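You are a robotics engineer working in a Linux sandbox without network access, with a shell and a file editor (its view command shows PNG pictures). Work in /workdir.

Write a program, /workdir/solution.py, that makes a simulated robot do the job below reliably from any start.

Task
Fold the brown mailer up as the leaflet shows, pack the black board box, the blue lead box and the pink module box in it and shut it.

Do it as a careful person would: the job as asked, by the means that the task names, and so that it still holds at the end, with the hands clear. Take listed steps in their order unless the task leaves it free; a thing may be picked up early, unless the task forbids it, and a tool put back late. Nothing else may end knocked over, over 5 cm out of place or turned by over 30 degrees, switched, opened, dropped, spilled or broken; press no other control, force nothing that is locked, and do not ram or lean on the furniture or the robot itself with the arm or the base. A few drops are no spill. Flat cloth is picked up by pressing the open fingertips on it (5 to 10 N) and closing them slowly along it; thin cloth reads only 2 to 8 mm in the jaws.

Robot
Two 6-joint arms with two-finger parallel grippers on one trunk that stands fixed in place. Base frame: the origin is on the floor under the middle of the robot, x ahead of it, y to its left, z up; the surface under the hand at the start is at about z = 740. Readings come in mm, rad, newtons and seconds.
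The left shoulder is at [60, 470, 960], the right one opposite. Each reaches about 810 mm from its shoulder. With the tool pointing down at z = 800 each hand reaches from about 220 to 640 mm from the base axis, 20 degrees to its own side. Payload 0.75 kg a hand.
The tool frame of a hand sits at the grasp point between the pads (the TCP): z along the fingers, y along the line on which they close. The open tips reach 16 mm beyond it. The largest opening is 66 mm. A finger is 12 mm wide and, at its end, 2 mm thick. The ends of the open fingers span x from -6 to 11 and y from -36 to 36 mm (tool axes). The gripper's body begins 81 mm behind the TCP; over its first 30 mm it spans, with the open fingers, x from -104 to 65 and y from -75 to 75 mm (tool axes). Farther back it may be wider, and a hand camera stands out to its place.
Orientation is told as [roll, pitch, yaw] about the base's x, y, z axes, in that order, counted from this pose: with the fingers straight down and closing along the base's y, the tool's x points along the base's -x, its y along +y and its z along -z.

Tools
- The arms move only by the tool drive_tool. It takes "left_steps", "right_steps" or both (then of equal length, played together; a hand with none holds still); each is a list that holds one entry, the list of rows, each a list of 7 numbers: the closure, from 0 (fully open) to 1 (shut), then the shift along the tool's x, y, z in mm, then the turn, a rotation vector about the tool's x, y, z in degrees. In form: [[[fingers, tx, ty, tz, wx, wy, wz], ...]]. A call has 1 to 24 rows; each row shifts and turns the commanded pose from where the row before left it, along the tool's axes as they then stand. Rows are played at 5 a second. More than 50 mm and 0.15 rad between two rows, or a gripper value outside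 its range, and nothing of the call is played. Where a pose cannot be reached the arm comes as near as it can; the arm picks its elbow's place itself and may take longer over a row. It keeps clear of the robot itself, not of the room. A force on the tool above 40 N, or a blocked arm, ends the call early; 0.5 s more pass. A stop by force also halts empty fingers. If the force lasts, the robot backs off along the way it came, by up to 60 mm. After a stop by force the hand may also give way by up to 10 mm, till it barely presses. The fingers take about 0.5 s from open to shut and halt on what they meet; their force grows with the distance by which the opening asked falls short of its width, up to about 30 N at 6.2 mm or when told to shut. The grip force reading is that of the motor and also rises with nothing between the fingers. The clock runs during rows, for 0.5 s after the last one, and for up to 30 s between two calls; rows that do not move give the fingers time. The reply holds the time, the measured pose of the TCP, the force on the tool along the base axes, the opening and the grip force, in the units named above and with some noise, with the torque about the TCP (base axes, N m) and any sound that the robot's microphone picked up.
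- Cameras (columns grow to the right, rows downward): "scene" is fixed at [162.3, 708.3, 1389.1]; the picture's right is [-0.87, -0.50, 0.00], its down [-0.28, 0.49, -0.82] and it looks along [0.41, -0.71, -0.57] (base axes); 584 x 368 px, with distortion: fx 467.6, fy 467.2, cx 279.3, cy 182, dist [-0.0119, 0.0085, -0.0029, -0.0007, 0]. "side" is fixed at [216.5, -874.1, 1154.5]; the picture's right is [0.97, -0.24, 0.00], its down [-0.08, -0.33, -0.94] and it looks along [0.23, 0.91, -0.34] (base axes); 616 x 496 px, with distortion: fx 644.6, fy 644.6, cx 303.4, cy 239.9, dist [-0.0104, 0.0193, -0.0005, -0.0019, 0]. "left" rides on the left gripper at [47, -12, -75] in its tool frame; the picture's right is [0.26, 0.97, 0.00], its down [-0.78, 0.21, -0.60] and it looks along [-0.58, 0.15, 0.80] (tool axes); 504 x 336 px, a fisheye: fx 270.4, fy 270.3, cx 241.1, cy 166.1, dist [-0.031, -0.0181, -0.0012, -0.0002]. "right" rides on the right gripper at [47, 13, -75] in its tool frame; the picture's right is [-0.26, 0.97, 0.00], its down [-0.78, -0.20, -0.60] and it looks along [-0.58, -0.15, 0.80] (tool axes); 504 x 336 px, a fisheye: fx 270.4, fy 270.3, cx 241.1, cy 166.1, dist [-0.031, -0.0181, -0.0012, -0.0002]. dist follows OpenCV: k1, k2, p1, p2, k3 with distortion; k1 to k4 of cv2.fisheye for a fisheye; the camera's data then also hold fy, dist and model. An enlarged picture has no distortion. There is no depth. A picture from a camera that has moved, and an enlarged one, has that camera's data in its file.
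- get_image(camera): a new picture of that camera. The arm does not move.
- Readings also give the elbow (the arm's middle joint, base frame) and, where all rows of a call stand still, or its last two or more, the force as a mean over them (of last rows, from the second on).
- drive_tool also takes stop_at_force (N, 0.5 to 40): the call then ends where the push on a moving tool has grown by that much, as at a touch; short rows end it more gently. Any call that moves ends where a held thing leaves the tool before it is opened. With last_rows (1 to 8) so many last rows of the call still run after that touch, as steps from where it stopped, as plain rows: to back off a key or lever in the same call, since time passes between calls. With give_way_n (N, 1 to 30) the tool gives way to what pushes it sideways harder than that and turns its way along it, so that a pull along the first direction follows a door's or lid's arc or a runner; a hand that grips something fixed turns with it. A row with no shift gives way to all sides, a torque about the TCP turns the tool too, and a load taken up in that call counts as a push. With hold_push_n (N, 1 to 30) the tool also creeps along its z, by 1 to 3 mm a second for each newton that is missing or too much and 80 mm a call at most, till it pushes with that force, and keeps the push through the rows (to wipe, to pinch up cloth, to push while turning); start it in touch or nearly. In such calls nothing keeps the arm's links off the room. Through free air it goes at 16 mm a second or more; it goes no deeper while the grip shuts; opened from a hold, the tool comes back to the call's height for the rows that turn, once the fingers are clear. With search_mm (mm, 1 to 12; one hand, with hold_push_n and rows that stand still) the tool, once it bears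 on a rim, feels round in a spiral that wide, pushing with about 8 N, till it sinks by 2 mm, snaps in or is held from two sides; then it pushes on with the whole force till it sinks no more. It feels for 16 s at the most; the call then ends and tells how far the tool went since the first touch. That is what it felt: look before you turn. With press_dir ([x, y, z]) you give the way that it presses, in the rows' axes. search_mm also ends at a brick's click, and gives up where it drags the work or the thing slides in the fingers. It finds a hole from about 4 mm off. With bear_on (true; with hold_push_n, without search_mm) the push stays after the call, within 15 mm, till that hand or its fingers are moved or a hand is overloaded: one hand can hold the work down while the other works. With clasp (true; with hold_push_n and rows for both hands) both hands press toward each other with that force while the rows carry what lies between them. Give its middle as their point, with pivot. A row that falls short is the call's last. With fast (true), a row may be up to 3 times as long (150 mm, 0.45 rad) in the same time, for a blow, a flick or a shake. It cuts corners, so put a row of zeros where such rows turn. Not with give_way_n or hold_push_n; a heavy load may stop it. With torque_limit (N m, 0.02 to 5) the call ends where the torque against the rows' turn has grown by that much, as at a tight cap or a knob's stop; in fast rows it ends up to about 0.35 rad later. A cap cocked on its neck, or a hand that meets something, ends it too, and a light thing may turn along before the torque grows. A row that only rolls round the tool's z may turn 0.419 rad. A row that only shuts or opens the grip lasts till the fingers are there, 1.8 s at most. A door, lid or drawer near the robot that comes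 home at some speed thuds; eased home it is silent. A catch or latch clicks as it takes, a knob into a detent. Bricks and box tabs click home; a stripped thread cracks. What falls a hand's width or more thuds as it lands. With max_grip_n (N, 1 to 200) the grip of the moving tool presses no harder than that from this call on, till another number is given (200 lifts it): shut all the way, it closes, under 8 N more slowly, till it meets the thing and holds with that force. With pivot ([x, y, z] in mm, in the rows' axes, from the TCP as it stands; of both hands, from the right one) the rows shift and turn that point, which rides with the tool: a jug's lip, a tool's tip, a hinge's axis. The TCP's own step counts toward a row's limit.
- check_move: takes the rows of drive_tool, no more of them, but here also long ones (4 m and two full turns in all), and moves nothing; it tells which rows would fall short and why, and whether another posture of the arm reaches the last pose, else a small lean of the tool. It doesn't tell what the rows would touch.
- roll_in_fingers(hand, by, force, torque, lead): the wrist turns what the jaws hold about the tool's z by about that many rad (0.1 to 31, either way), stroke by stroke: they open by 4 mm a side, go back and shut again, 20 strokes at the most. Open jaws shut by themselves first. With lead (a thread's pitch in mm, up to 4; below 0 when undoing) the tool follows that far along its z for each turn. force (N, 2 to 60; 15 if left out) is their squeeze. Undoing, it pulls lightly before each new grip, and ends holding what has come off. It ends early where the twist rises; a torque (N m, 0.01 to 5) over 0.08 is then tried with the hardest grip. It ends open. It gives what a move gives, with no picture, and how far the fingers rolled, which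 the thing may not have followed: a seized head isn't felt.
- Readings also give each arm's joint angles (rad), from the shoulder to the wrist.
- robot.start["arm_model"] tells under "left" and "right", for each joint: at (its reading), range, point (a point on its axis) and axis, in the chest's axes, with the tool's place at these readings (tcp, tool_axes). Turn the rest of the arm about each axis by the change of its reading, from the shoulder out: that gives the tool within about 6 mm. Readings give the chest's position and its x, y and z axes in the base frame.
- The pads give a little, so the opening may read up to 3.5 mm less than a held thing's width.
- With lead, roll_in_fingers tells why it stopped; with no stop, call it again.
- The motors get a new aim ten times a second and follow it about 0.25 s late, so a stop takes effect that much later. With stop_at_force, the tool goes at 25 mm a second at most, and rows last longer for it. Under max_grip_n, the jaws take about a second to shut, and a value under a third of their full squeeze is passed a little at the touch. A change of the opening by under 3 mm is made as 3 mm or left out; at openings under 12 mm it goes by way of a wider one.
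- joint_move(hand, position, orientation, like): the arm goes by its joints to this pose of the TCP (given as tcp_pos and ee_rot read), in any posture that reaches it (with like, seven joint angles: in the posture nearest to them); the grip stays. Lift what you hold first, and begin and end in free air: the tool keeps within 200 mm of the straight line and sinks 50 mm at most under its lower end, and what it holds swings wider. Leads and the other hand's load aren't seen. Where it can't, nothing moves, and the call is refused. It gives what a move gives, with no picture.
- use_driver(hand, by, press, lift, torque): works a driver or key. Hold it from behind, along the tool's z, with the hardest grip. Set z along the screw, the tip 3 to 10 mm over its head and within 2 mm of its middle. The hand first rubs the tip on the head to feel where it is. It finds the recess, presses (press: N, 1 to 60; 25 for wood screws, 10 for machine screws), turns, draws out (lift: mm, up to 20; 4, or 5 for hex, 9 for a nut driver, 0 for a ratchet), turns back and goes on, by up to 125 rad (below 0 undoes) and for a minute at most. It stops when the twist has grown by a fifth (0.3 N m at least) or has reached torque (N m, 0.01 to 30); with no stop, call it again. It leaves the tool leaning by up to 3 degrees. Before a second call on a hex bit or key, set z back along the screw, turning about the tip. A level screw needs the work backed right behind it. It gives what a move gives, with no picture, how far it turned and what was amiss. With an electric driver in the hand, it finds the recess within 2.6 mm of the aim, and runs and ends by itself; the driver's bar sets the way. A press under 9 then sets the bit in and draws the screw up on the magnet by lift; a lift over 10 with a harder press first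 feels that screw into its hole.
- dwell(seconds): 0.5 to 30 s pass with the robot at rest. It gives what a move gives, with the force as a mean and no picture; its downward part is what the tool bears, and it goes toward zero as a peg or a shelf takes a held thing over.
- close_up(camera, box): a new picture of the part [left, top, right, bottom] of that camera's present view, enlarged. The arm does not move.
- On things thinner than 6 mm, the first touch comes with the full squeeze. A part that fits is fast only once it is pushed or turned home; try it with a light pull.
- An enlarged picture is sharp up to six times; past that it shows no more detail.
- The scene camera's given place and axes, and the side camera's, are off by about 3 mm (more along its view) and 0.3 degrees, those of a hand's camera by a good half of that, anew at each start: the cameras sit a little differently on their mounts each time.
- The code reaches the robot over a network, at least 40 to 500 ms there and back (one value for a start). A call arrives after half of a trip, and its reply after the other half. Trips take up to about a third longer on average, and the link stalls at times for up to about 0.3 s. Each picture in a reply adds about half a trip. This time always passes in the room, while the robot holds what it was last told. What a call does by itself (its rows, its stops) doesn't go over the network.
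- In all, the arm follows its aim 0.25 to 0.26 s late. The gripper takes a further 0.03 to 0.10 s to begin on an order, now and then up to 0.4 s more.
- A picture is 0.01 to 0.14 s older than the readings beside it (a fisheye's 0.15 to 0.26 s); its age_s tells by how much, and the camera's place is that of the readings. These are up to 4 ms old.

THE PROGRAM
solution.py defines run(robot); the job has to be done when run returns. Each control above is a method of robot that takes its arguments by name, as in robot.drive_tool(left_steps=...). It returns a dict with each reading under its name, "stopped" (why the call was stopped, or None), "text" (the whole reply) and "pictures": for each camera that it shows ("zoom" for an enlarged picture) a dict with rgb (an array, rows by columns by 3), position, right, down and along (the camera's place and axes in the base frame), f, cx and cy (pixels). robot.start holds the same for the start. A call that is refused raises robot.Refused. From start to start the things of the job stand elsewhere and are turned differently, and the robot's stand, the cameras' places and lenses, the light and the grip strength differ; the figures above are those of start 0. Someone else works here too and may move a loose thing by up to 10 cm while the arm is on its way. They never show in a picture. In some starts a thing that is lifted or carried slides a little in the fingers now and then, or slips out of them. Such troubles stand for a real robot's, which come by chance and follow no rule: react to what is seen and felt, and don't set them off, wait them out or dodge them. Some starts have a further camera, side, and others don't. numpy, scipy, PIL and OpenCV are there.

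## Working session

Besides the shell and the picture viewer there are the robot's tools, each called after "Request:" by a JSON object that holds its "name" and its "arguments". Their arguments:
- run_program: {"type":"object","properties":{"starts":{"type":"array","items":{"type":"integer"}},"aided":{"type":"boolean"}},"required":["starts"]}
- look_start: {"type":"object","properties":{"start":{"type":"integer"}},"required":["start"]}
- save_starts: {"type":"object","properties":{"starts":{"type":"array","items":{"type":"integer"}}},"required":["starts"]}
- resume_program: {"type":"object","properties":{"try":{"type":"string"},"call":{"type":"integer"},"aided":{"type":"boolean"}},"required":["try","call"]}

Start 0 reads:
time: 0.0
left_tcp_pos: [335.4, 112.0, 1014.5]
left_ee_rot: [0.016, 0.014, -0.003]
left_ft_force: [-0.5, 0.3, 0.0]
left_ft_torque: [0.02, -0.02, 0.01]
left_finger_gap: 66.0
left_finger_force: 0.0
left_joint angles: [0.915, 0.339, 0.0, 1.262, 0.002, 1.562, 0.909]
left_elbow: [155.1, 346.1, 1223.0]
right_tcp_pos: [357.1, -216.8, 973.9]
right_ee_rot: [-0.012, 0.014, 0.002]
right_ft_force: [0.0, 0.0, 0.3]
right_ft_torque: [0.01, 0.01, -0.01]
right_finger_gap: 66.0
right_finger_force: 0.1
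right_joint angles: [0.707, 0.15, 0.0, 1.672, 0.0, 1.34, 0.703]
right_elbow: [138.9, -403.2, 1248.0]
chest position: [-0.2, 0.0, 960.1]
chest axes: [[1.0, -0.0004, 0.0], [0.0004, 1.0, 0.0], [0.0, 0.0, 1.0]]
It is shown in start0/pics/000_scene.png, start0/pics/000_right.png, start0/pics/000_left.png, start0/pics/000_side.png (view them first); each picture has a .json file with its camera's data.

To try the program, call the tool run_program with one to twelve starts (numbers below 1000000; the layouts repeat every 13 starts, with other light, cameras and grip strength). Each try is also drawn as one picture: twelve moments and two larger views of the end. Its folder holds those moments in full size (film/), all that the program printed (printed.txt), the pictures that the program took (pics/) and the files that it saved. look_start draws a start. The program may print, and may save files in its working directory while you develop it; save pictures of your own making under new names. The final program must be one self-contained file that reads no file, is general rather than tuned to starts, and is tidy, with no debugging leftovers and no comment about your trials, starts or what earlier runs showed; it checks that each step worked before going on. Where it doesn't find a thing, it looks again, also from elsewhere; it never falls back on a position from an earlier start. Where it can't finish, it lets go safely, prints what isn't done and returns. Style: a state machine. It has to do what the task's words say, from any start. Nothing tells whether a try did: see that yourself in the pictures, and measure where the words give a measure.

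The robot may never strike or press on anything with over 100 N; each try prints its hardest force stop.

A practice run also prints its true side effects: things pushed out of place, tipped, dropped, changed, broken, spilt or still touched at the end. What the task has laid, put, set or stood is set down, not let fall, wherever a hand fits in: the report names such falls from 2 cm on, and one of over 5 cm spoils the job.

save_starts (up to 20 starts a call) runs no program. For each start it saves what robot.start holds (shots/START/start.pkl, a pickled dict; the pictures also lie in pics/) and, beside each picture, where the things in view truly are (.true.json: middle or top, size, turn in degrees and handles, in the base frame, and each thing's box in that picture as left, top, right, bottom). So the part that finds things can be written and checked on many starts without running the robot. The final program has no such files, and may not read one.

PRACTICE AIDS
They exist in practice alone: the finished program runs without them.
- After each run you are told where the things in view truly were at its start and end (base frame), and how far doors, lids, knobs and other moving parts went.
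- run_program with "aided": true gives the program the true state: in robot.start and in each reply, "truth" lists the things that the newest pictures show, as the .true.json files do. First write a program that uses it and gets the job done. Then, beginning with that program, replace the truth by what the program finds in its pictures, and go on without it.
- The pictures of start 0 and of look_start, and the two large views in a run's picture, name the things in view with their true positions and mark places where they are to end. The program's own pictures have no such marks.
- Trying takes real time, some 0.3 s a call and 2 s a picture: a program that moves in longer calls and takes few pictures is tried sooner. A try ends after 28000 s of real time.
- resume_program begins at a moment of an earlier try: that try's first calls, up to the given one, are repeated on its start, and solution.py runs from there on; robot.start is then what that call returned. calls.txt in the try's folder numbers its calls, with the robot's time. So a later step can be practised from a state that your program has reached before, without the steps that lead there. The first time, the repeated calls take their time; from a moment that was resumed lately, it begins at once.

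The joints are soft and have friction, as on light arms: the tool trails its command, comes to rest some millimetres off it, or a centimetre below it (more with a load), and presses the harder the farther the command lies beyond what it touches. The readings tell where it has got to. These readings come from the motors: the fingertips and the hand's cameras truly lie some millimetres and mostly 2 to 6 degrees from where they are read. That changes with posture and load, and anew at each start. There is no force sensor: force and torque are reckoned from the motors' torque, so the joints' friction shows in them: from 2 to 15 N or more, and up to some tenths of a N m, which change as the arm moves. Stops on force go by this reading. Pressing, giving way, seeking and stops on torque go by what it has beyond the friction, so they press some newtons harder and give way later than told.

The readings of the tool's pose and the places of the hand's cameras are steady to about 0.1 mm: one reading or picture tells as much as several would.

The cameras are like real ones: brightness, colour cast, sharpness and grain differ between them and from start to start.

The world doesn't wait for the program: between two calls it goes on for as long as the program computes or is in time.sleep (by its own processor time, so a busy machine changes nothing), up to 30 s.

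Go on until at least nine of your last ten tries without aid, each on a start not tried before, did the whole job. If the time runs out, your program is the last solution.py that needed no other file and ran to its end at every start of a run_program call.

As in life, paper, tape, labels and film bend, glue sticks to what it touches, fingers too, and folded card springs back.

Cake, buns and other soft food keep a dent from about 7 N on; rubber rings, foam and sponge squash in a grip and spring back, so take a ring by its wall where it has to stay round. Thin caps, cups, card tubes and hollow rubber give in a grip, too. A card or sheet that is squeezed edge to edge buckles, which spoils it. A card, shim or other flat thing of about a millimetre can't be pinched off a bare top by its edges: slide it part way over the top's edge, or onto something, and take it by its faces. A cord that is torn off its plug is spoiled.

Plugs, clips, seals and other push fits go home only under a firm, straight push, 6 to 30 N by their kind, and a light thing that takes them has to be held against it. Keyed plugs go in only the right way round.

```bash
cd /workdir; ls -laR . | head -100; nproc; free -g; python3 -V
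```

```text
.:
total 16
drwxr-xr-x  4 agent agent 4096 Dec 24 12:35 .
drwxr-xr-x 22 root  root  4096 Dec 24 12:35 ..
drwxr-xr-x  2 agent agent 4096 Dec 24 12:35 pics
drwxr-xr-x  3 agent agent 4096 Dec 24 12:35 start0

./pics:
total 8
drwxr-xr-x 2 agent agent 4096 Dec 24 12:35 .
drwxr-xr-x 4 agent agent 4096 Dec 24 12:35 ..

./start0:
total 12
drwxr-xr-x 3 agent agent 4096 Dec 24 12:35 .
drwxr-xr-x 4 agent agent 4096 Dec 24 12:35 ..
drwxr-xr-x 2 agent agent 4096 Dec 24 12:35 pics

./start0/pics:
total 1208
drwxr-xr-x 2 agent agent   4096 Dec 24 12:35 .
drwxr-xr-x 3 agent agent   4096 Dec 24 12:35 ..
-rw-r--r-- 1 agent agent    270 Jan  1  1970 000_left.json
-rw-r--r-- 1 agent agent 248142 Jan  1  1970 000_left.png
-rw-r--r-- 1 agent agent    276 Jan  1  1970 000_right.json
-rw-r--r-- 1 agent agent 235307 Jan  1  1970 000_right.png
-rw-r--r-- 1 agent agent    275 Jan  1  1970 000_scene.json
-rw-r--r-- 1 agent agent 326078 Jan  1  1970 000_scene.png
-rw-r--r-- 1 agent agent    275 Jan  1  1970 000_side.json
-rw-r--r-- 1 agent agent 393747 Jan  1  1970 000_side.png
2
               total        used        free      shared  buff/cache   available
Mem:               3           0           3           0           0           3
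Swap:              0           0           0
Python 3.13.15
```

View /workdir/start0/pics/000_scene.png

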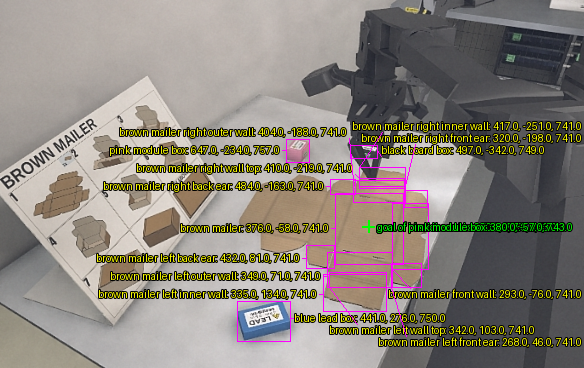

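View /workdir/start0/pics/000_right.png

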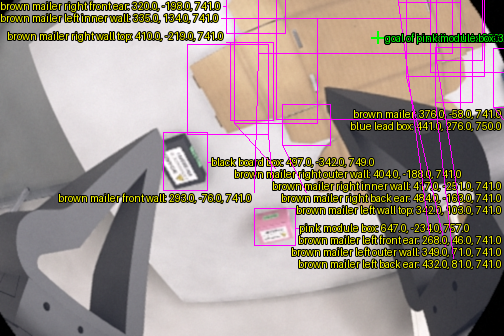

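View /workdir/start0/pics/000_left.png

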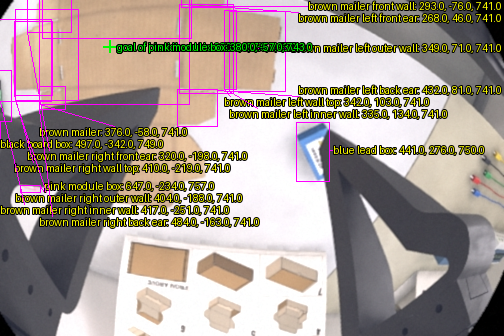

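View /workdir/start0/pics/000_side.png

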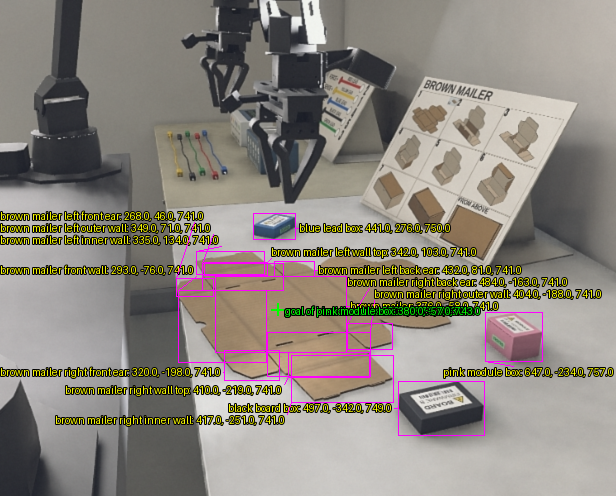

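Request:
{"name": "save_starts", "arguments": {"starts": [0,1,2,3,4,5,6,7,8,9,10,11,12]}}

```text
shots/0: start.pkl, pics/000_scene.true.json, pics/000_right.true.json, pics/000_left.true.json, pics/000_side.true.json
shots/1: start.pkl, pics/000_scene.true.json, pics/000_right.true.json, pics/000_left.true.json, pics/000_side.true.json
shots/2: start.pkl, pics/000_scene.true.json, pics/000_right.true.json, pics/000_left.true.json, pics/000_side.true.json
shots/3: start.pkl, pics/000_scene.true.json, pics/000_right.true.json, pics/000_left.true.json, pics/000_side.true.json
shots/4: start.pkl, pics/000_scene.true.json, pics/000_right.true.json, pics/000_left.true.json, pics/000_side.true.json
shots/5: start.pkl, pics/000_scene.true.json, pics/000_right.true.json, pics/000_left.true.json, pics/000_side.true.json
shots/6: start.pkl, pics/000_scene.true.json, pics/000_right.true.json, pics/000_left.true.json, pics/000_side.true.json
shots/7: start.pkl, pics/000_scene.true.json, pics/000_right.true.json, pics/000_left.true.json, pics/000_side.true.json
shots/8: start.pkl, pics/000_scene.true.json, pics/000_right.true.json, pics/000_left.true.json, pics/000_side.true.json
shots/9: start.pkl, pics/000_scene.true.json, pics/000_right.true.json, pics/000_left.true.json, pics/000_side.true.json
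shots/10: start.pkl, pics/000_scene.true.json, pics/000_right.true.json, pics/000_left.true.json, pics/000_side.true.json
shots/11: start.pkl, pics/000_scene.true.json, pics/000_right.true.json, pics/000_left.true.json, pics/000_side.true.json
shots/12: start.pkl, pics/000_scene.true.json, pics/000_right.true.json, pics/000_left.true.json, pics/000_side.true.json
```

```bash
cd /workdir; cat start0/pics/*.json; ls -R shots | head -60; pip list 2>/dev/null
```

```text
{"position": [289.5, 99.4, 1090.2], "right": [-0.252, 0.9675, 0.0178], "down": [0.785, 0.1937, 0.5885], "along": [0.5659, 0.1623, -0.8083], "f": 270.4, "cx": 241.1, "cy": 166.1, "fy": 270.3, "dist": [-0.031, -0.0181, -0.0012, -0.0002], "model": "fisheye", "age_s": 0.21}{"position": [311.0, -203.3, 1049.9], "right": [0.2532, 0.9673, -0.0171], "down": [0.7848, -0.195, 0.5882], "along": [0.5656, -0.1623, -0.8085], "f": 270.4, "cx": 241.1, "cy": 166.1, "fy": 270.3, "dist": [-0.031, -0.0181, -0.0012, -0.0002], "model": "fisheye", "age_s": 0.259}{"position": [162.3, 708.3, 1389.1], "right": [-0.8673, -0.4978, 0.0], "down": [-0.2819, 0.4911, -0.8242], "along": [0.4103, -0.7148, -0.5662], "f": 467.6, "cx": 279.3, "cy": 182.0, "fy": 467.2, "dist": [-0.0119, 0.0085, -0.0029, -0.0007, 0], "model": "radial", "age_s": 0.1}{"position": [216.5, -874.1, 1154.5], "right": [0.9708, -0.24, 0.0], "down": [-0.0826, -0.3341, -0.9389], "along": [0.2253, 0.9115, -0.3441], "f": 644.6, "cx": 303.4, "cy": 239.9, "fy": 644.6, "dist": [-0.0104, 0.0193, -0.0005, -0.0019, 0], "model": "radial", "age_s": 0.122}shots:
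0
1
10
11
12
2
3
4
5
6
7
8
9

shots/0:
pics
start.pkl

shots/0/pics:
000_left.json
000_left.png
000_left.true.json
000_right.json
000_right.png
000_right.true.json
000_scene.json
000_scene.png
000_scene.true.json
000_side.json
000_side.png
000_side.true.json

shots/1:
pics
start.pkl

shots/1/pics:
000_left.json
000_left.png
000_left.true.json
000_right.json
000_right.png
000_right.true.json
000_scene.json
000_scene.png
000_scene.true.json
000_side.json
000_side.png
000_side.true.json

shots/10:
pics
start.pkl

shots/10/pics:
000_left.json
000_left.png
000_left.true.json
000_right.json
```

```bash
cd /workdir; cat shots/0/pics/000_scene.true.json; echo; python3 -c "
import pickle
d=pickle.load(open('shots/0/start.pkl','rb'))
for k,v in d.items():
    if k=='pictures':
        for c,p in v.items(): print(c,{a:(b if a!='rgb' else b.shape) for a,b in p.items()})
    else: print(k,repr(v))
"; python3 -c "
import numpy,scipy,cv2,PIL
print(numpy.__version__,scipy.__version__,cv2.__version__,PIL.__version__)
import importlib
for m in ['matplotlib','mujoco','skimage','torch','numba']:
    try: importlib.import_module(m); print(m,'yes')
    except Exception as e: print(m,'no')
"
```

```text
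{"time_s": 0.0, "things": [{"name": "brown mailer", "centre": [376.0, -58.0, 741.0], "size": [206.0, 113.0, 3.0], "yaw": -78.0, "tilt": 0, "foot_top_z": [740.0, 743.0], "box": [335, 193, 403, 264]}, {"name": "black board box", "centre": [497.0, -342.0, 749.0], "size": [74.0, 50.0, 19.0], "yaw": -174.0, "tilt": 0, "foot_top_z": [740.0, 759.0], "box": [350, 145, 377, 158]}, {"name": "brown mailer inside", "top": [380.0, -57.0, 743.0], "size": [162.0, 86.0], "yaw": -78.0}, {"name": "blue lead box", "centre": [441.0, 276.0, 750.0], "size": [80.0, 46.0, 21.0], "yaw": 47.0, "tilt": 0, "foot_top_z": [740.0, 761.0], "box": [237, 301, 290, 341]}, {"name": "pink module box", "centre": [647.0, -234.0, 757.0], "size": [56.0, 42.0, 34.0], "yaw": -85.0, "tilt": 0, "foot_top_z": [740.0, 774.0], "box": [286, 139, 309, 162]}, {"name": "brown mailer right front ear", "centre": [320.0, -198.0, 741.0], "handles": [[328.0, -216.0, 741.0]], "moves": "turns", "axis": [-0.98, -0.21, 0.0], "pivot": [312.0, -174.0, 741.0], "now": -0.0, "shut_open": [90.0, 0.0], "box": [404, 190, 427, 207]}, {"name": "brown mailer right wall top", "centre": [410.0, -219.0, 741.0], "moves": "turns", "axis": [-0.98, -0.21, 0.0], "pivot": [410.0, -216.0, 741.0], "now": 0.0, "shut_open": [90.0, 0.0], "box": [359, 178, 404, 188]}, {"name": "brown mailer right outer wall", "centre": [404.0, -188.0, 741.0], "moves": "turns", "axis": [-0.98, -0.21, 0.0], "pivot": [398.0, -159.0, 741.0], "now": -0.0, "shut_open": [90.0, 0.0], "box": [353, 180, 405, 202]}, {"name": "brown mailer right inner wall", "centre": [417.0, -251.0, 741.0], "handles": [[421.0, -271.0, 741.0]], "moves": "turns", "axis": [-0.98, -0.21, 0.0], "pivot": [411.0, -223.0, 741.0], "now": 0.0, "shut_open": [90.0, 0.0], "box": [359, 167, 405, 186]}, {"name": "brown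 mailer right back ear", "centre": [484.0, -163.0, 741.0], "handles": [[485.0, -183.0, 741.0]], "moves": "turns", "axis": [-0.98, -0.21, 0.0], "pivot": [481.0, -138.0, 741.0], "now": 0.0, "shut_open": [90.0, 0.0], "box": [330, 179, 355, 194]}, {"name": "brown mailer left wall top", "centre": [342.0, 103.0, 741.0], "moves": "turns", "axis": [0.98, 0.21, 0.0], "pivot": [343.0, 100.0, 741.0], "now": 0.0, "shut_open": [90.0, 0.0], "box": [329, 272, 386, 287]}, {"name": "brown mailer left inner wall", "centre": [335.0, 134.0, 741.0], "handles": [[331.0, 154.0, 741.0]], "moves": "turns", "axis": [0.98, 0.21, 0.0], "pivot": [341.0, 106.0, 741.0], "now": 0.0, "shut_open": [90.0, 0.0], "box": [323, 274, 386, 311]}, {"name": "brown mailer left outer wall", "centre": [349.0, 71.0, 741.0], "moves": "turns", "axis": [0.98, 0.21, 0.0], "pivot": [355.0, 43.0, 741.0], "now": -0.0, "shut_open": [90.0, 0.0], "box": [327, 252, 392, 287]}, {"name": "brown mailer front wall", "centre": [293.0, -76.0, 741.0], "moves": "turns", "axis": [-0.21, 0.98, 0.0], "pivot": [321.0, -70.0, 741.0], "now": 0.0, "shut_open": [90.0, 0.0], "box": [392, 203, 428, 269]}, {"name": "brown mailer left front ear", "centre": [268.0, 46.0, 741.0], "handles": [[268.0, 66.0, 741.0]], "moves": "turns", "axis": [0.98, 0.21, 0.0], "pivot": [271.0, 22.0, 741.0], "now": -0.0, "shut_open": [90.0, 0.0], "box": [391, 263, 421, 287]}, {"name": "brown mailer left back ear", "centre": [432.0, 81.0, 741.0], "handles": [[425.0, 100.0, 741.0]], "moves": "turns", "axis": [0.98, 0.21, 0.0], "pivot": [440.0, 57.0, 741.0], "now": 0.0, "shut_open": [90.0, 0.0], "box": [306, 245, 334, 268]}]}
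stopped None
text 'time: 0.0\nleft_tcp_pos: [335.4, 112.0, 1014.5]\nleft_ee_rot: [0.016, 0.014, -0.003]\nleft_ft_force: [-0.5, 0.3, 0.0]\nleft_ft_torque: [0.02, -0.02, 0.01]\nleft_finger_gap: 66.0\nleft_finger_force: 0.0\nleft_joint angles: [0.915, 0.339, 0.0, 1.262, 0.002, 1.562, 0.909]\nleft_elbow: [155.1, 346.1, 1223.0]\nright_tcp_pos: [357.1, -216.8, 973.9]\nright_ee_rot: [-0.012, 0.014, 0.002]\nright_ft_force: [0.0, 0.0, 0.3]\nright_ft_torque: [0.01, 0.01, -0.01]\nright_finger_gap: 66.0\nright_finger_force: 0.1\nright_joint angles: [0.707, 0.15, 0.0, 1.672, 0.0, 1.34, 0.703]\nright_elbow: [138.9, -403.2, 1248.0]\nchest position: [-0.2, 0.0, 960.1]\nchest axes: [[1.0, -0.0004, 0.0], [0.0004, 1.0, 0.0], [0.0, 0.0, 1.0]]'
time 0.0
left_tcp_pos [335.4, 112.0, 1014.5]
left_ee_rot [0.016, 0.014, -0.003]
left_ft_force [-0.5, 0.3, 0.0]
left_ft_torque [0.02, -0.02, 0.01]
left_finger_gap 66.0
left_finger_force 0.0
left_joint angles [0.915, 0.339, 0.0, 1.262, 0.002, 1.562, 0.909]
left_elbow [155.1, 346.1, 1223.0]
right_tcp_pos [357.1, -216.8, 973.9]
right_ee_rot [-0.012, 0.014, 0.002]
right_ft_force [0.0, 0.0, 0.3]
right_ft_torque [0.01, 0.01, -0.01]
right_finger_gap 66.0
right_finger_force 0.1
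right_joint angles [0.707, 0.15, 0.0, 1.672, 0.0, 1.34, 0.703]
right_elbow [138.9, -403.2, 1248.0]
chest position [-0.2, 0.0, 960.1]
chest axes [[1.0, -0.0004, 0.0], [0.0004, 1.0, 0.0], [0.0, 0.0, 1.0]]
scene {'position': array([ 162.3,  708.3, 1389.1]), 'right': array([-0.8673, -0.4978,  0.    ]), 'down': array([-0.2819,  0.4911, -0.8242]), 'along': array([ 0.4103, -0.7148, -0.5662]), 'f': 467.6, 'cx': 279.3, 'cy': 182.0, 'fy': 467.2, 'dist': array([-0.0119,  0.0085, -0.0029, -0.0007,  0.    ]), 'model': 'radial', 'age_s': 0.1, 'rgb': (368, 584, 3)}
right {'position': array([ 311. , -203.3, 1049.9]), 'right': array([ 0.2532,  0.9673, -0.0171]), 'down': array([ 0.7848, -0.195 ,  0.5882]), 'along': array([ 0.5656, -0.1623, -0.8085]), 'f': 270.4, 'cx': 241.1, 'cy': 166.1, 'fy': 270.3, 'dist': array([-0.031 , -0.0181, -0.0012, -0.0002]), 'model': 'fisheye', 'age_s': 0.259, 'rgb': (336, 504, 3)}
left {'position': array([ 289.5,   99.4, 1090.2]), 'right': array([-0.252 ,  0.9675,  0.0178]), 'down': array([0.785 , 0.1937, 0.5885]), 'along': array([ 0.5659,  0.1623, -0.8083]), 'f': 270.4, 'cx': 241.1, 'cy': 166.1, 'fy': 270.3, 'dist': array([-0.031 , -0.0181, -0.0012, -0.0002]), 'model': 'fisheye', 'age_s': 0.21, 'rgb': (336, 504, 3)}
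side {'position': array([ 216.5, -874.1, 1154.5]), 'right': array([ 0.9708, -0.24  ,  0.    ]), 'down': array([-0.0826, -0.3341, -0.9389]), 'along': array([ 0.2253,  0.9115, -0.3441]), 'f': 644.6, 'cx': 303.4, 'cy': 239.9, 'fy': 644.6, 'dist': array([-0.0104,  0.0193, -0.0005, -0.0019,  0.    ]), 'model': 'radial', 'age_s': 0.122, 'rgb': (496, 616, 3)}
arm_model {'left': {'at': [0.91455, 0.33877, 0.0, 1.26187, 0.00122, 1.56207, 0.91001], 'range': [[-3.05433, 3.05433], [-1.81514, 1.22173], [0.0, 0.0], [0.03491, 3.10669], [-3.05433, 3.05433], [-1.8326, 2.19911], [-3.05433, 3.05433]], 'point': [[60.0, 470.0, -48.0], [60.0, 470.0, 0.0], [60.0, 470.0, 0.0], [155.1, 346.5, 263.2], [277.1, 188.1, 257.2], [338.1, 109.0, 254.2], [336.6, 110.6, 149.5]], 'axis': [[0.0, 0.0, -1.0], [0.7922, 0.6102, 0.0], [0.0, 0.0, 0.0], [0.7922, 0.6102, 0.0], [-0.6099, 0.7919, 0.0299], [0.7922, 0.6102, -0.0013], [0.0139, -0.0159, 0.9998]], 'slides': [False, False, False, False, False, False, False], 'tcp': [335.4, 112.1, 54.5], 'tool_axes': [[-0.9999, 0.0035, 0.0131], [0.0037, 0.9999, 0.0159], [-0.0131, 0.0159, -0.9998]]}, 'right': {'at': [0.70651, 0.1494, 0.0, 1.67133, -0.00035, 1.33989, 0.70302], 'range': [[-3.05433, 3.05433], [-1.81514, 1.22173], [0.0, 0.0], [0.03491, 3.10669], [-3.05433, 3.05433], [-1.8326, 2.19911], [-3.05433, 3.05433]], 'point': [[60.0, -470.0, -48.1], [60.0, -470.0, 0.0], [60.0, -470.0, 0.0], [138.8, -402.8, 287.8], [286.2, -277.0, 238.4], [359.9, -214.1, 213.6], [358.4, -215.4, 108.9]], 'axis': [[0.0, 0.0, 1.0], [-0.6491, 0.7607, 0.0], [0.0, 0.0, 0.0], [-0.6491, 0.7607, 0.0], [0.7371, 0.629, -0.2472], [-0.6492, 0.7606, -0.0004], [-0.0141, -0.0126, -0.9998]], 'slides': [False, False, False, False, False, False, False], 'tcp': [357.1, -216.6, 13.9], 'tool_axes': [[-0.9999, -0.0027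, 0.0134], [-0.0028, 0.9999, -0.0125], [-0.0133, -0.0126, -0.9998]]}}
2.3.5 1.16.1 4.12.0 12.3.0
matplotlib no
mujoco yes
skimage no
torch no
numba no
```

```bash
cd /workdir; mkdir -p tmp; python3 -c "
import cv2, numpy as np
ims=[cv2.imread(f'shots/{i}/pics/000_scene.png') for i in range(12)]
print([i.shape for i in ims])
ims=[cv2.resize(i,(584,368)) for i in ims]
cv2.imwrite('tmp/scenes.png',np.vstack([np.hstack(ims[r*3:r*3+3]) for r in range(4)]))
"
```

```text
[(368, 584, 3), (368, 584, 3), (368, 584, 3), (368, 584, 3), (368, 584, 3), (368, 584, 3), (368, 584, 3), (368, 584, 3), (368, 584, 3), (368, 584, 3), (368, 584, 3), (368, 584, 3)]
```

View /workdir/tmp/scenes.png

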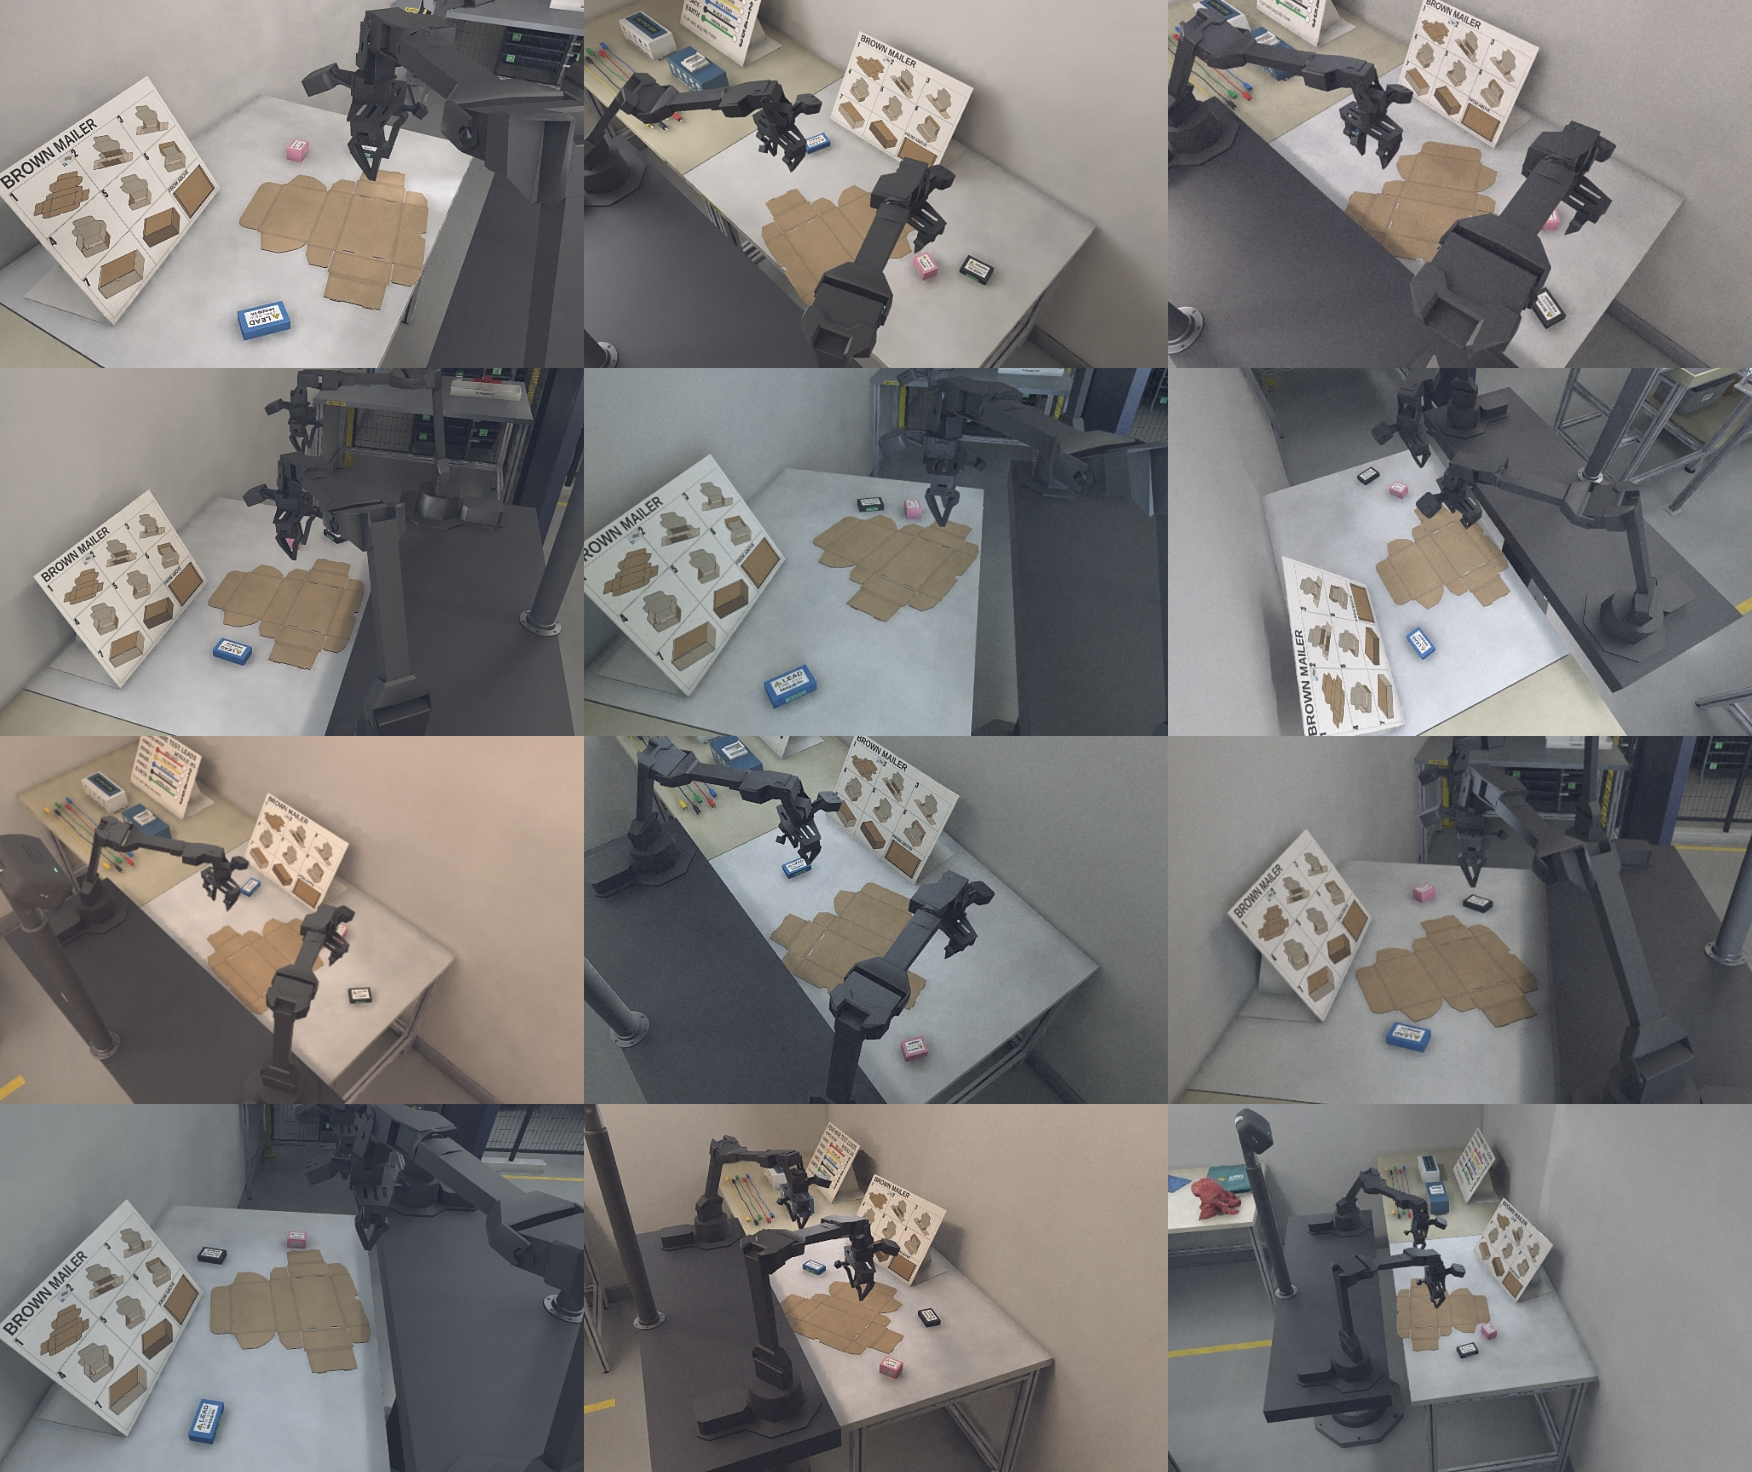

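```bash
cd /workdir; python3 -c "
import json,glob,pickle
for i in range(13):
    T={}
    for f in sorted(glob.glob(f'shots/{i}/pics/*.true.json')):
        for t in json.load(open(f))['things']: T[t['name']]=t
    d=pickle.load(open(f'shots/{i}/start.pkl','rb'))
    print('start',i,list(d['pictures']),d['left_tcp_pos'],d['right_tcp_pos'],d['chest position'], d['arm_model']['left']['point'][1])
    for n in ['brown mailer','brown mailer inside','black board box','blue lead box','pink module box']:
        t=T.get(n)
        if t: print('   ',n,t.get('centre',t.get('top')),t['size'],t['yaw'])
    if i==0: print(list(T))
"

```

```text
start 0 ['scene', 'right', 'left', 'side'] [335.4, 112.0, 1014.5] [357.1, -216.8, 973.9] [-0.2, 0.0, 960.1] [60.0, 470.0, 0.0]
    brown mailer [376.0, -58.0, 741.0] [206.0, 113.0, 3.0] -78.0
    brown mailer inside [380.0, -57.0, 743.0] [162.0, 86.0] -78.0
    black board box [497.0, -342.0, 749.0] [74.0, 50.0, 19.0] -174.0
    blue lead box [441.0, 276.0, 750.0] [80.0, 46.0, 21.0] 47.0
    pink module box [647.0, -234.0, 757.0] [56.0, 42.0, 34.0] -85.0
['brown mailer', 'black board box', 'brown mailer inside', 'blue lead box', 'pink module box', 'brown mailer right front ear', 'brown mailer right wall top', 'brown mailer right outer wall', 'brown mailer right inner wall', 'brown mailer right back ear', 'brown mailer left wall top', 'brown mailer left inner wall', 'brown mailer left outer wall', 'brown mailer front wall', 'brown mailer left front ear', 'brown mailer left back ear']
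start 1 ['scene', 'right', 'left', 'side'] [351.5, 28.9, 1026.9] [377.4, -332.5, 1030.0] [-0.1, 0.1, 960.0] [60.0, 470.0, 0.0]
    brown mailer [353.0, -75.0, 741.0] [206.0, 113.0, 3.0] -102.0
    brown mailer inside [357.0, -76.0, 743.0] [162.0, 86.0] -102.0
    black board box [588.0, -415.0, 749.0] [74.0, 50.0, 19.0] -79.0
    blue lead box [612.0, 226.0, 750.0] [80.0, 46.0, 21.0] 164.0
    pink module box [500.0, -314.0, 757.0] [56.0, 42.0, 34.0] -111.0
start 2 ['scene', 'right', 'left', 'side'] [286.7, -17.3, 941.4] [382.1, -409.3, 991.2] [-0.1, 0.2, 960.1] [60.0, 470.0, 0.0]
    brown mailer [336.0, -128.0, 741.0] [206.0, 113.0, 3.0] -59.0
    brown mailer inside [339.0, -126.0, 743.0] [162.0, 86.0] -59.0
    black board box [342.0, -472.0, 749.0] [74.0, 50.0, 19.0] 70.0
    blue lead box [451.0, 279.0, 750.0] [80.0, 46.0, 21.0] -8.0
    pink module box [538.0, -341.0, 757.0] [56.0, 42.0, 34.0] -135.0
start 3 ['scene', 'right', 'left', 'side'] [341.5, 91.1, 982.6] [461.2, -369.8, 1033.9] [0.1, 0.1, 960.0] [60.0, 470.0, 0.0]
    brown mailer [319.0, -11.0, 741.0] [206.0, 113.0, 3.0] -89.0
    brown mailer inside [323.0, -11.0, 743.0] [162.0, 86.0] -89.0
    black board box [348.0, -380.0, 749.0] [74.0, 50.0, 19.0] 141.0
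    blue lead box [452.0, 225.0, 750.0] [80.0, 46.0, 21.0] -5.0
    pink module box [465.0, -290.0, 757.0] [56.0, 42.0, 34.0] -82.0
start 4 ['scene', 'right', 'left', 'side'] [344.1, 76.9, 1001.9] [385.2, -322.9, 1015.9] [0.1, 0.2, 960.1] [60.0, 470.0, 0.0]
    brown mailer [398.0, -119.0, 741.0] [206.0, 113.0, 3.0] -111.0
    brown mailer inside [401.0, -120.0, 743.0] [162.0, 86.0] -111.0
    black board box [574.0, -363.0, 749.0] [74.0, 50.0, 19.0] -156.0
    blue lead box [557.0, 314.0, 750.0] [80.0, 46.0, 21.0] -136.0
    pink module box [446.0, -351.0, 757.0] [56.0, 42.0, 34.0] 108.0
start 5 ['scene', 'right', 'left', 'side'] [348.0, 56.4, 962.9] [367.0, -198.4, 984.0] [0.1, -0.0, 960.1] [60.0, 470.0, 0.0]
    brown mailer [322.0, 14.0, 741.0] [206.0, 113.0, 3.0] -84.0
    brown mailer inside [326.0, 15.0, 743.0] [162.0, 86.0] -84.0
    black board box [491.0, -435.0, 749.0] [74.0, 50.0, 19.0] 21.0
    blue lead box [567.0, 263.0, 750.0] [80.0, 46.0, 21.0] -77.0
    pink module box [413.0, -306.0, 757.0] [56.0, 42.0, 34.0] 126.0
start 6 ['scene', 'right', 'left', 'side'] [340.2, 94.7, 972.7] [404.1, -300.0, 994.1] [-0.2, 0.1, 959.9] [60.0, 470.0, 0.0]
    brown mailer [334.0, -59.0, 741.0] [206.0, 113.0, 3.0] -94.0
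    brown mailer inside [338.0, -59.0, 743.0] [162.0, 86.0] -94.0
    black board box [514.0, -387.0, 749.0] [74.0, 50.0, 19.0] -41.0
    blue lead box [586.0, 242.0, 750.0] [80.0, 46.0, 21.0] 13.0
    pink module box [663.0, -162.0, 757.0] [56.0, 42.0, 34.0] -165.0
start 7 ['scene', 'right', 'left', 'side'] [342.0, 87.7, 1033.5] [448.8, -312.2, 1006.7] [-0.3, 0.0, 959.9] [60.0, 470.0, 0.0]
    brown mailer [344.0, -89.0, 741.0] [206.0, 113.0, 3.0] -66.0
    brown mailer inside [347.0, -87.0, 743.0] [162.0, 86.0] -66.0
    black board box [668.0, -170.0, 749.0] [74.0, 50.0, 19.0] -155.0
    blue lead box [407.0, 272.0, 750.0] [80.0, 46.0, 21.0] -6.0
    pink module box [327.0, -406.0, 757.0] [56.0, 42.0, 34.0] 159.0
start 8 ['scene', 'right', 'left', 'side'] [350.1, 43.9, 1025.9] [409.7, -332.7, 1000.3] [-0.1, -0.0, 960.1] [60.0, 470.0, 0.0]
    brown mailer [357.0, -28.0, 741.0] [206.0, 113.0, 3.0] -60.0
    brown mailer inside [360.0, -26.0, 743.0] [162.0, 86.0] -60.0
    black board box [362.0, -307.0, 749.0] [74.0, 50.0, 19.0] -28.0
    blue lead box [461.0, 249.0, 750.0] [80.0, 46.0, 21.0] -11.0
    pink module box [526.0, -339.0, 757.0] [56.0, 42.0, 34.0] 49.0
start 9 ['scene', 'right', 'left', 'side'] [275.3, 91.3, 1061.7] [305.9, -177.5, 1067.4] [0.1, 0.1, 959.9] [60.0, 470.0, 0.0]
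    brown mailer [344.0, -70.0, 741.0] [206.0, 113.0, 3.0] -77.0
    brown mailer inside [348.0, -69.0, 743.0] [162.0, 86.0] -77.0
    black board box [659.0, -226.0, 749.0] [74.0, 50.0, 19.0] -8.0
    blue lead box [543.0, 303.0, 750.0] [80.0, 46.0, 21.0] -94.0
    pink module box [414.0, -323.0, 757.0] [56.0, 42.0, 34.0] 179.0
start 10 ['scene', 'right', 'left', 'side'] [285.6, 46.4, 1058.1] [351.5, -291.3, 988.1] [0.0, -0.1, 960.1] [60.0, 470.0, 0.0]
    brown mailer [350.0, -101.0, 741.0] [206.0, 113.0, 3.0] -54.0
    brown mailer inside [353.0, -99.0, 743.0] [162.0, 86.0] -54.0
    black board box [637.0, -208.0, 749.0] [74.0, 50.0, 19.0] 85.0
    blue lead box [385.0, 238.0, 750.0] [80.0, 46.0, 21.0] -59.0
    pink module box [414.0, -385.0, 757.0] [56.0, 42.0, 34.0] -52.0
start 11 ['scene', 'right', 'left', 'side'] [351.4, 22.3, 977.5] [375.1, -305.8, 971.6] [0.0, -0.0, 959.9] [60.0, 470.0, 0.0]
    brown mailer [350.0, -109.0, 741.0] [206.0, 113.0, 3.0] -96.0
    brown mailer inside [354.0, -110.0, 743.0] [162.0, 86.0] -96.0
    black board box [487.0, -369.0, 749.0] [74.0, 50.0, 19.0] 12.0
    blue lead box [419.0, 238.0, 750.0] [80.0, 46.0, 21.0] -33.0
    pink module box [591.0, -288.0, 757.0] [56.0, 42.0, 34.0] 110.0
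start 12 ['scene', 'right', 'left', 'side'] [349.8, 42.5, 964.8] [311.9, -318.1, 1007.3] [-0.2, 0.0, 960.0] [60.0, 470.0, 0.0]
    brown mailer [429.0, -142.0, 741.0] [206.0, 113.0, 3.0] -4.0
    brown mailer inside [429.0, -138.0, 743.0] [162.0, 86.0] -4.0
    black board box [290.0, -478.0, 749.0] [74.0, 50.0, 19.0] -31.0
    blue lead box [525.0, 289.0, 750.0] [80.0, 46.0, 21.0] 37.0
    pink module box [280.0, -291.0, 757.0] [56.0, 42.0, 34.0] 112.0
```

```bash
cd /workdir; cat > solution.py <<'E'
import numpy as np
from PIL import Image
def run(robot):
    r=robot.close_up(camera='side',box=[350,60,590,280])
    Image.fromarray(r['pictures']['zoom']['rgb']).save('leaf_all.png')
    print(r['text'])
    print({k:v for k,v in r['pictures']['zoom'].items() if k!='rgb'}, r['pictures']['zoom']['rgb'].shape)
    for n,b in enumerate([[400,85,490,150],[470,85,560,160],[375,135,465,200],[440,140,535,215],[360,175,450,240]]):
        r=robot.close_up(camera='side',box=b)
        Image.fromarray(r['pictures']['zoom']['rgb']).save(f'leaf_{n}.png')
    r=robot.close_up(camera='scene',box=[230,160,440,320])
    Image.fromarray(r['pictures']['zoom']['rgb']).save('blank.png')
    print(r.keys())
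    print(dir(robot))
E
```

```text
(no output)
```

Request:
{"name": "run_program", "arguments": {"starts": [0], "aided": true}}

```text
start 0: the program ran to its end; ended at 4 s after 7 calls; force stops 0; side effects: none; picture: runs/002_start0/film.png
truly, at the start (base frame, mm): brown mailer middle [376.0, -58.0, 741.0], turned -78.0 degrees; black board box middle [497.0, -342.0, 749.0], turned -174.0 degrees; brown mailer inside top [380.0, -57.0, 743.0], turned -78.0 degrees; blue lead box middle [441.0, 276.0, 750.0], turned 47.0 degrees; pink module box middle [647.0, -234.0, 757.0], turned -85.0 degrees; brown mailer right front ear middle [320.0, -198.0, 741.0], turned to -0.0 degrees (shut 90.0, open 0.0); brown mailer right wall top middle [410.0, -219.0, 741.0], turned to 0.0 degrees (shut 90.0, open 0.0); brown mailer right outer wall middle [404.0, -188.0, 741.0], turned to -0.0 degrees (shut 90.0, open 0.0); brown mailer right inner wall middle [417.0, -251.0, 741.0], turned to 0.0 degrees (shut 90.0, open 0.0); brown mailer right back ear middle [484.0, -163.0, 741.0], turned to 0.0 degrees (shut 90.0, open 0.0); brown mailer left wall top middle [342.0, 103.0, 741.0], turned to 0.0 degrees (shut 90.0, open 0.0); brown mailer left inner wall middle [335.0, 134.0, 741.0], turned to 0.0 degrees (shut 90.0, open 0.0); brown mailer left outer wall middle [349.0, 71.0, 741.0], turned to -0.0 degrees (shut 90.0, open 0.0); brown mailer front wall middle [293.0, -76.0, 741.0], turned to 0.0 degrees (shut 90.0, open 0.0); brown mailer left front ear middle [268.0, 46.0, 741.0], turned to -0.0 degrees (shut 90.0, open 0.0); brown mailer left back ear middle [432.0, 81.0, 741.0], turned to 0.0 degrees (shut 90.0, open 0.0)
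truly, at the end (base frame, mm): brown mailer middle [376.0, -58.0, 741.0], turned -78.0 degrees; black board box middle [497.0, -342.0, 749.0], turned -174.0 degrees; brown mailer inside top [380.0, -57.0, 743.0], turned -78.0 degrees; blue lead box middle [441.0, 276.0, 750.0], turned 47.0 degrees; pink module box middle [647.0, -234.0, 757.0], turned -85.0 degrees; brown mailer right front ear middle [320.0, -198.0, 741.0], turned to -0.0 degrees (shut 90.0, open 0.0); brown mailer right wall top middle [410.0, -219.0, 741.0], turned to 0.0 degrees (shut 90.0, open 0.0); brown mailer right outer wall middle [404.0, -188.0, 741.0], turned to -0.0 degrees (shut 90.0, open 0.0); brown mailer right inner wall middle [417.0, -251.0, 741.0], turned to 0.0 degrees (shut 90.0, open 0.0); brown mailer right back ear middle [484.0, -163.0, 741.0], turned to 0.0 degrees (shut 90.0, open 0.0); brown mailer left wall top middle [342.0, 103.0, 741.0], turned to 0.0 degrees (shut 90.0, open 0.0); brown mailer left inner wall middle [335.0, 134.0, 741.0], turned to 0.0 degrees (shut 90.0, open 0.0); brown mailer left outer wall middle [349.0, 71.0, 741.0], turned to -0.0 degrees (shut 90.0, open 0.0); brown mailer front wall middle [293.0, -76.0, 741.0], turned to 0.0 degrees (shut 90.0, open 0.0); brown mailer left front ear middle [268.0, 46.0, 741.0], turned to -0.0 degrees (shut 90.0, open 0.0); brown mailer left back ear middle [432.0, 81.0, 741.0], turned to 0.0 degrees (shut 90.0, open 0.0)
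truly, parts that move: brown mailer right front ear turns from 90 (shut) to 0 (open) degrees: -0 at the start, -0 to -0 on the way, -0 at the end; brown mailer right wall top turns from 90 (shut) to 0 (open) degrees: 0 at the start, 0 to 0 on the way, 0 at the end; brown mailer right outer wall turns from 90 (shut) to 0 (open) degrees: -0 at the start, -0 to -0 on the way, -0 at the end; brown mailer right inner wall turns from 90 (shut) to 0 (open) degrees: 0 at the start, 0 to 0 on the way, 0 at the end; brown mailer right back ear turns from 90 (shut) to 0 (open) degrees: 0 at the start, 0 to 0 on the way, 0 at the end; brown mailer left wall top turns from 90 (shut) to 0 (open) degrees: 0 at the start, 0 to 0 on the way, 0 at the end; brown mailer left inner wall turns from 90 (shut) to 0 (open) degrees: 0 at the start, 0 to 0 on the way, 0 at the end; brown mailer left outer wall turns from 90 (shut) to 0 (open) degrees: -0 at the start, -0 to -0 on the way, -0 at the end
2.27 times; it has an f, cx and cy of its own
{'position': array([ 216.5, -874.1, 1154.5]), 'right': array([ 0.9708, -0.24  ,  0.    ]), 'down': array([-0.0826, -0.3341, -0.9389]), 'along': array([ 0.2253,  0.9115, -0.3441]), 'f': 1462.2, 'cx': -71.3, 'cy': 409.0, 'age_s': 0.098} (500, 616, 3)
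dict_keys(['stopped', 'text', '2.31 times; it has an f, cx and cy of its own', 'truth', 'pictures'])
['Refused', '__class__', '__delattr__', '__dict__', '__dir__', '__doc__', '__eq__', '__firstlineno__', '__format__', '__ge__', '__getattr__', '__getattribute__', '__getstate__', '__gt__', '__hash__', '__init__', '__init_subclass__', '__le__', '__lt__', '__module__', '__ne__', '__new__', '__reduce__', '__reduce_ex__', '__repr__', '__setattr__', '__sizeof__', '__static_attributes__', '__str__', '__subclasshook__', '__weakref__', '_answer', '_n', 'start']
```

```bash
cd /workdir; ls -R runs | head -60; cat runs/002_start0/calls.txt; python3 -c "
import cv2, numpy as np,glob
fs=sorted(glob.glob('runs/002_start0/leaf_*.png'))
print(fs)
ims=[cv2.resize(cv2.imread(f),(616,500)) for f in fs]
cv2.imwrite('tmp/leaf.png',np.vstack([np.hstack(ims[:3]),np.hstack(ims[3:6])]))
"
```

```text
runs:
002_start0

runs/002_start0:
blank.png
calls.txt
film
film.png
leaf_0.png
leaf_1.png
leaf_2.png
leaf_3.png
leaf_4.png
leaf_all.png
pics
printed.txt
solution.py

runs/002_start0/film:
00_0s.png
01_0s.png
02_0s.png
03_0s.png
04_0s.png
05_0s.png
06_4s.png
07_4s.png
08_4s.png
09_4s.png
10_4s.png
11_4s.png

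runs/002_start0/pics:
000_left.json
000_left.png
000_right.json
000_right.png
000_scene.json
000_scene.png
000_side.json
000_side.png
001_zoom.json
001_zoom.png
002_zoom.json
002_zoom.png
003_zoom.json
003_zoom.png
004_zoom.json
004_zoom.png
005_zoom.json
005_zoom.png
006_zoom.json
006_zoom.png
007_zoom.json
007_zoom.png
1 0.2 s close_up
2 0.8 s close_up
3 1.4 s close_up
4 2.0 s close_up
5 2.6 s close_up
6 3.2 s close_up
7 3.7 s close_up
['runs/002_start0/leaf_0.png', 'runs/002_start0/leaf_1.png', 'runs/002_start0/leaf_2.png', 'runs/002_start0/leaf_3.png', 'runs/002_start0/leaf_4.png', 'runs/002_start0/leaf_all.png']
```

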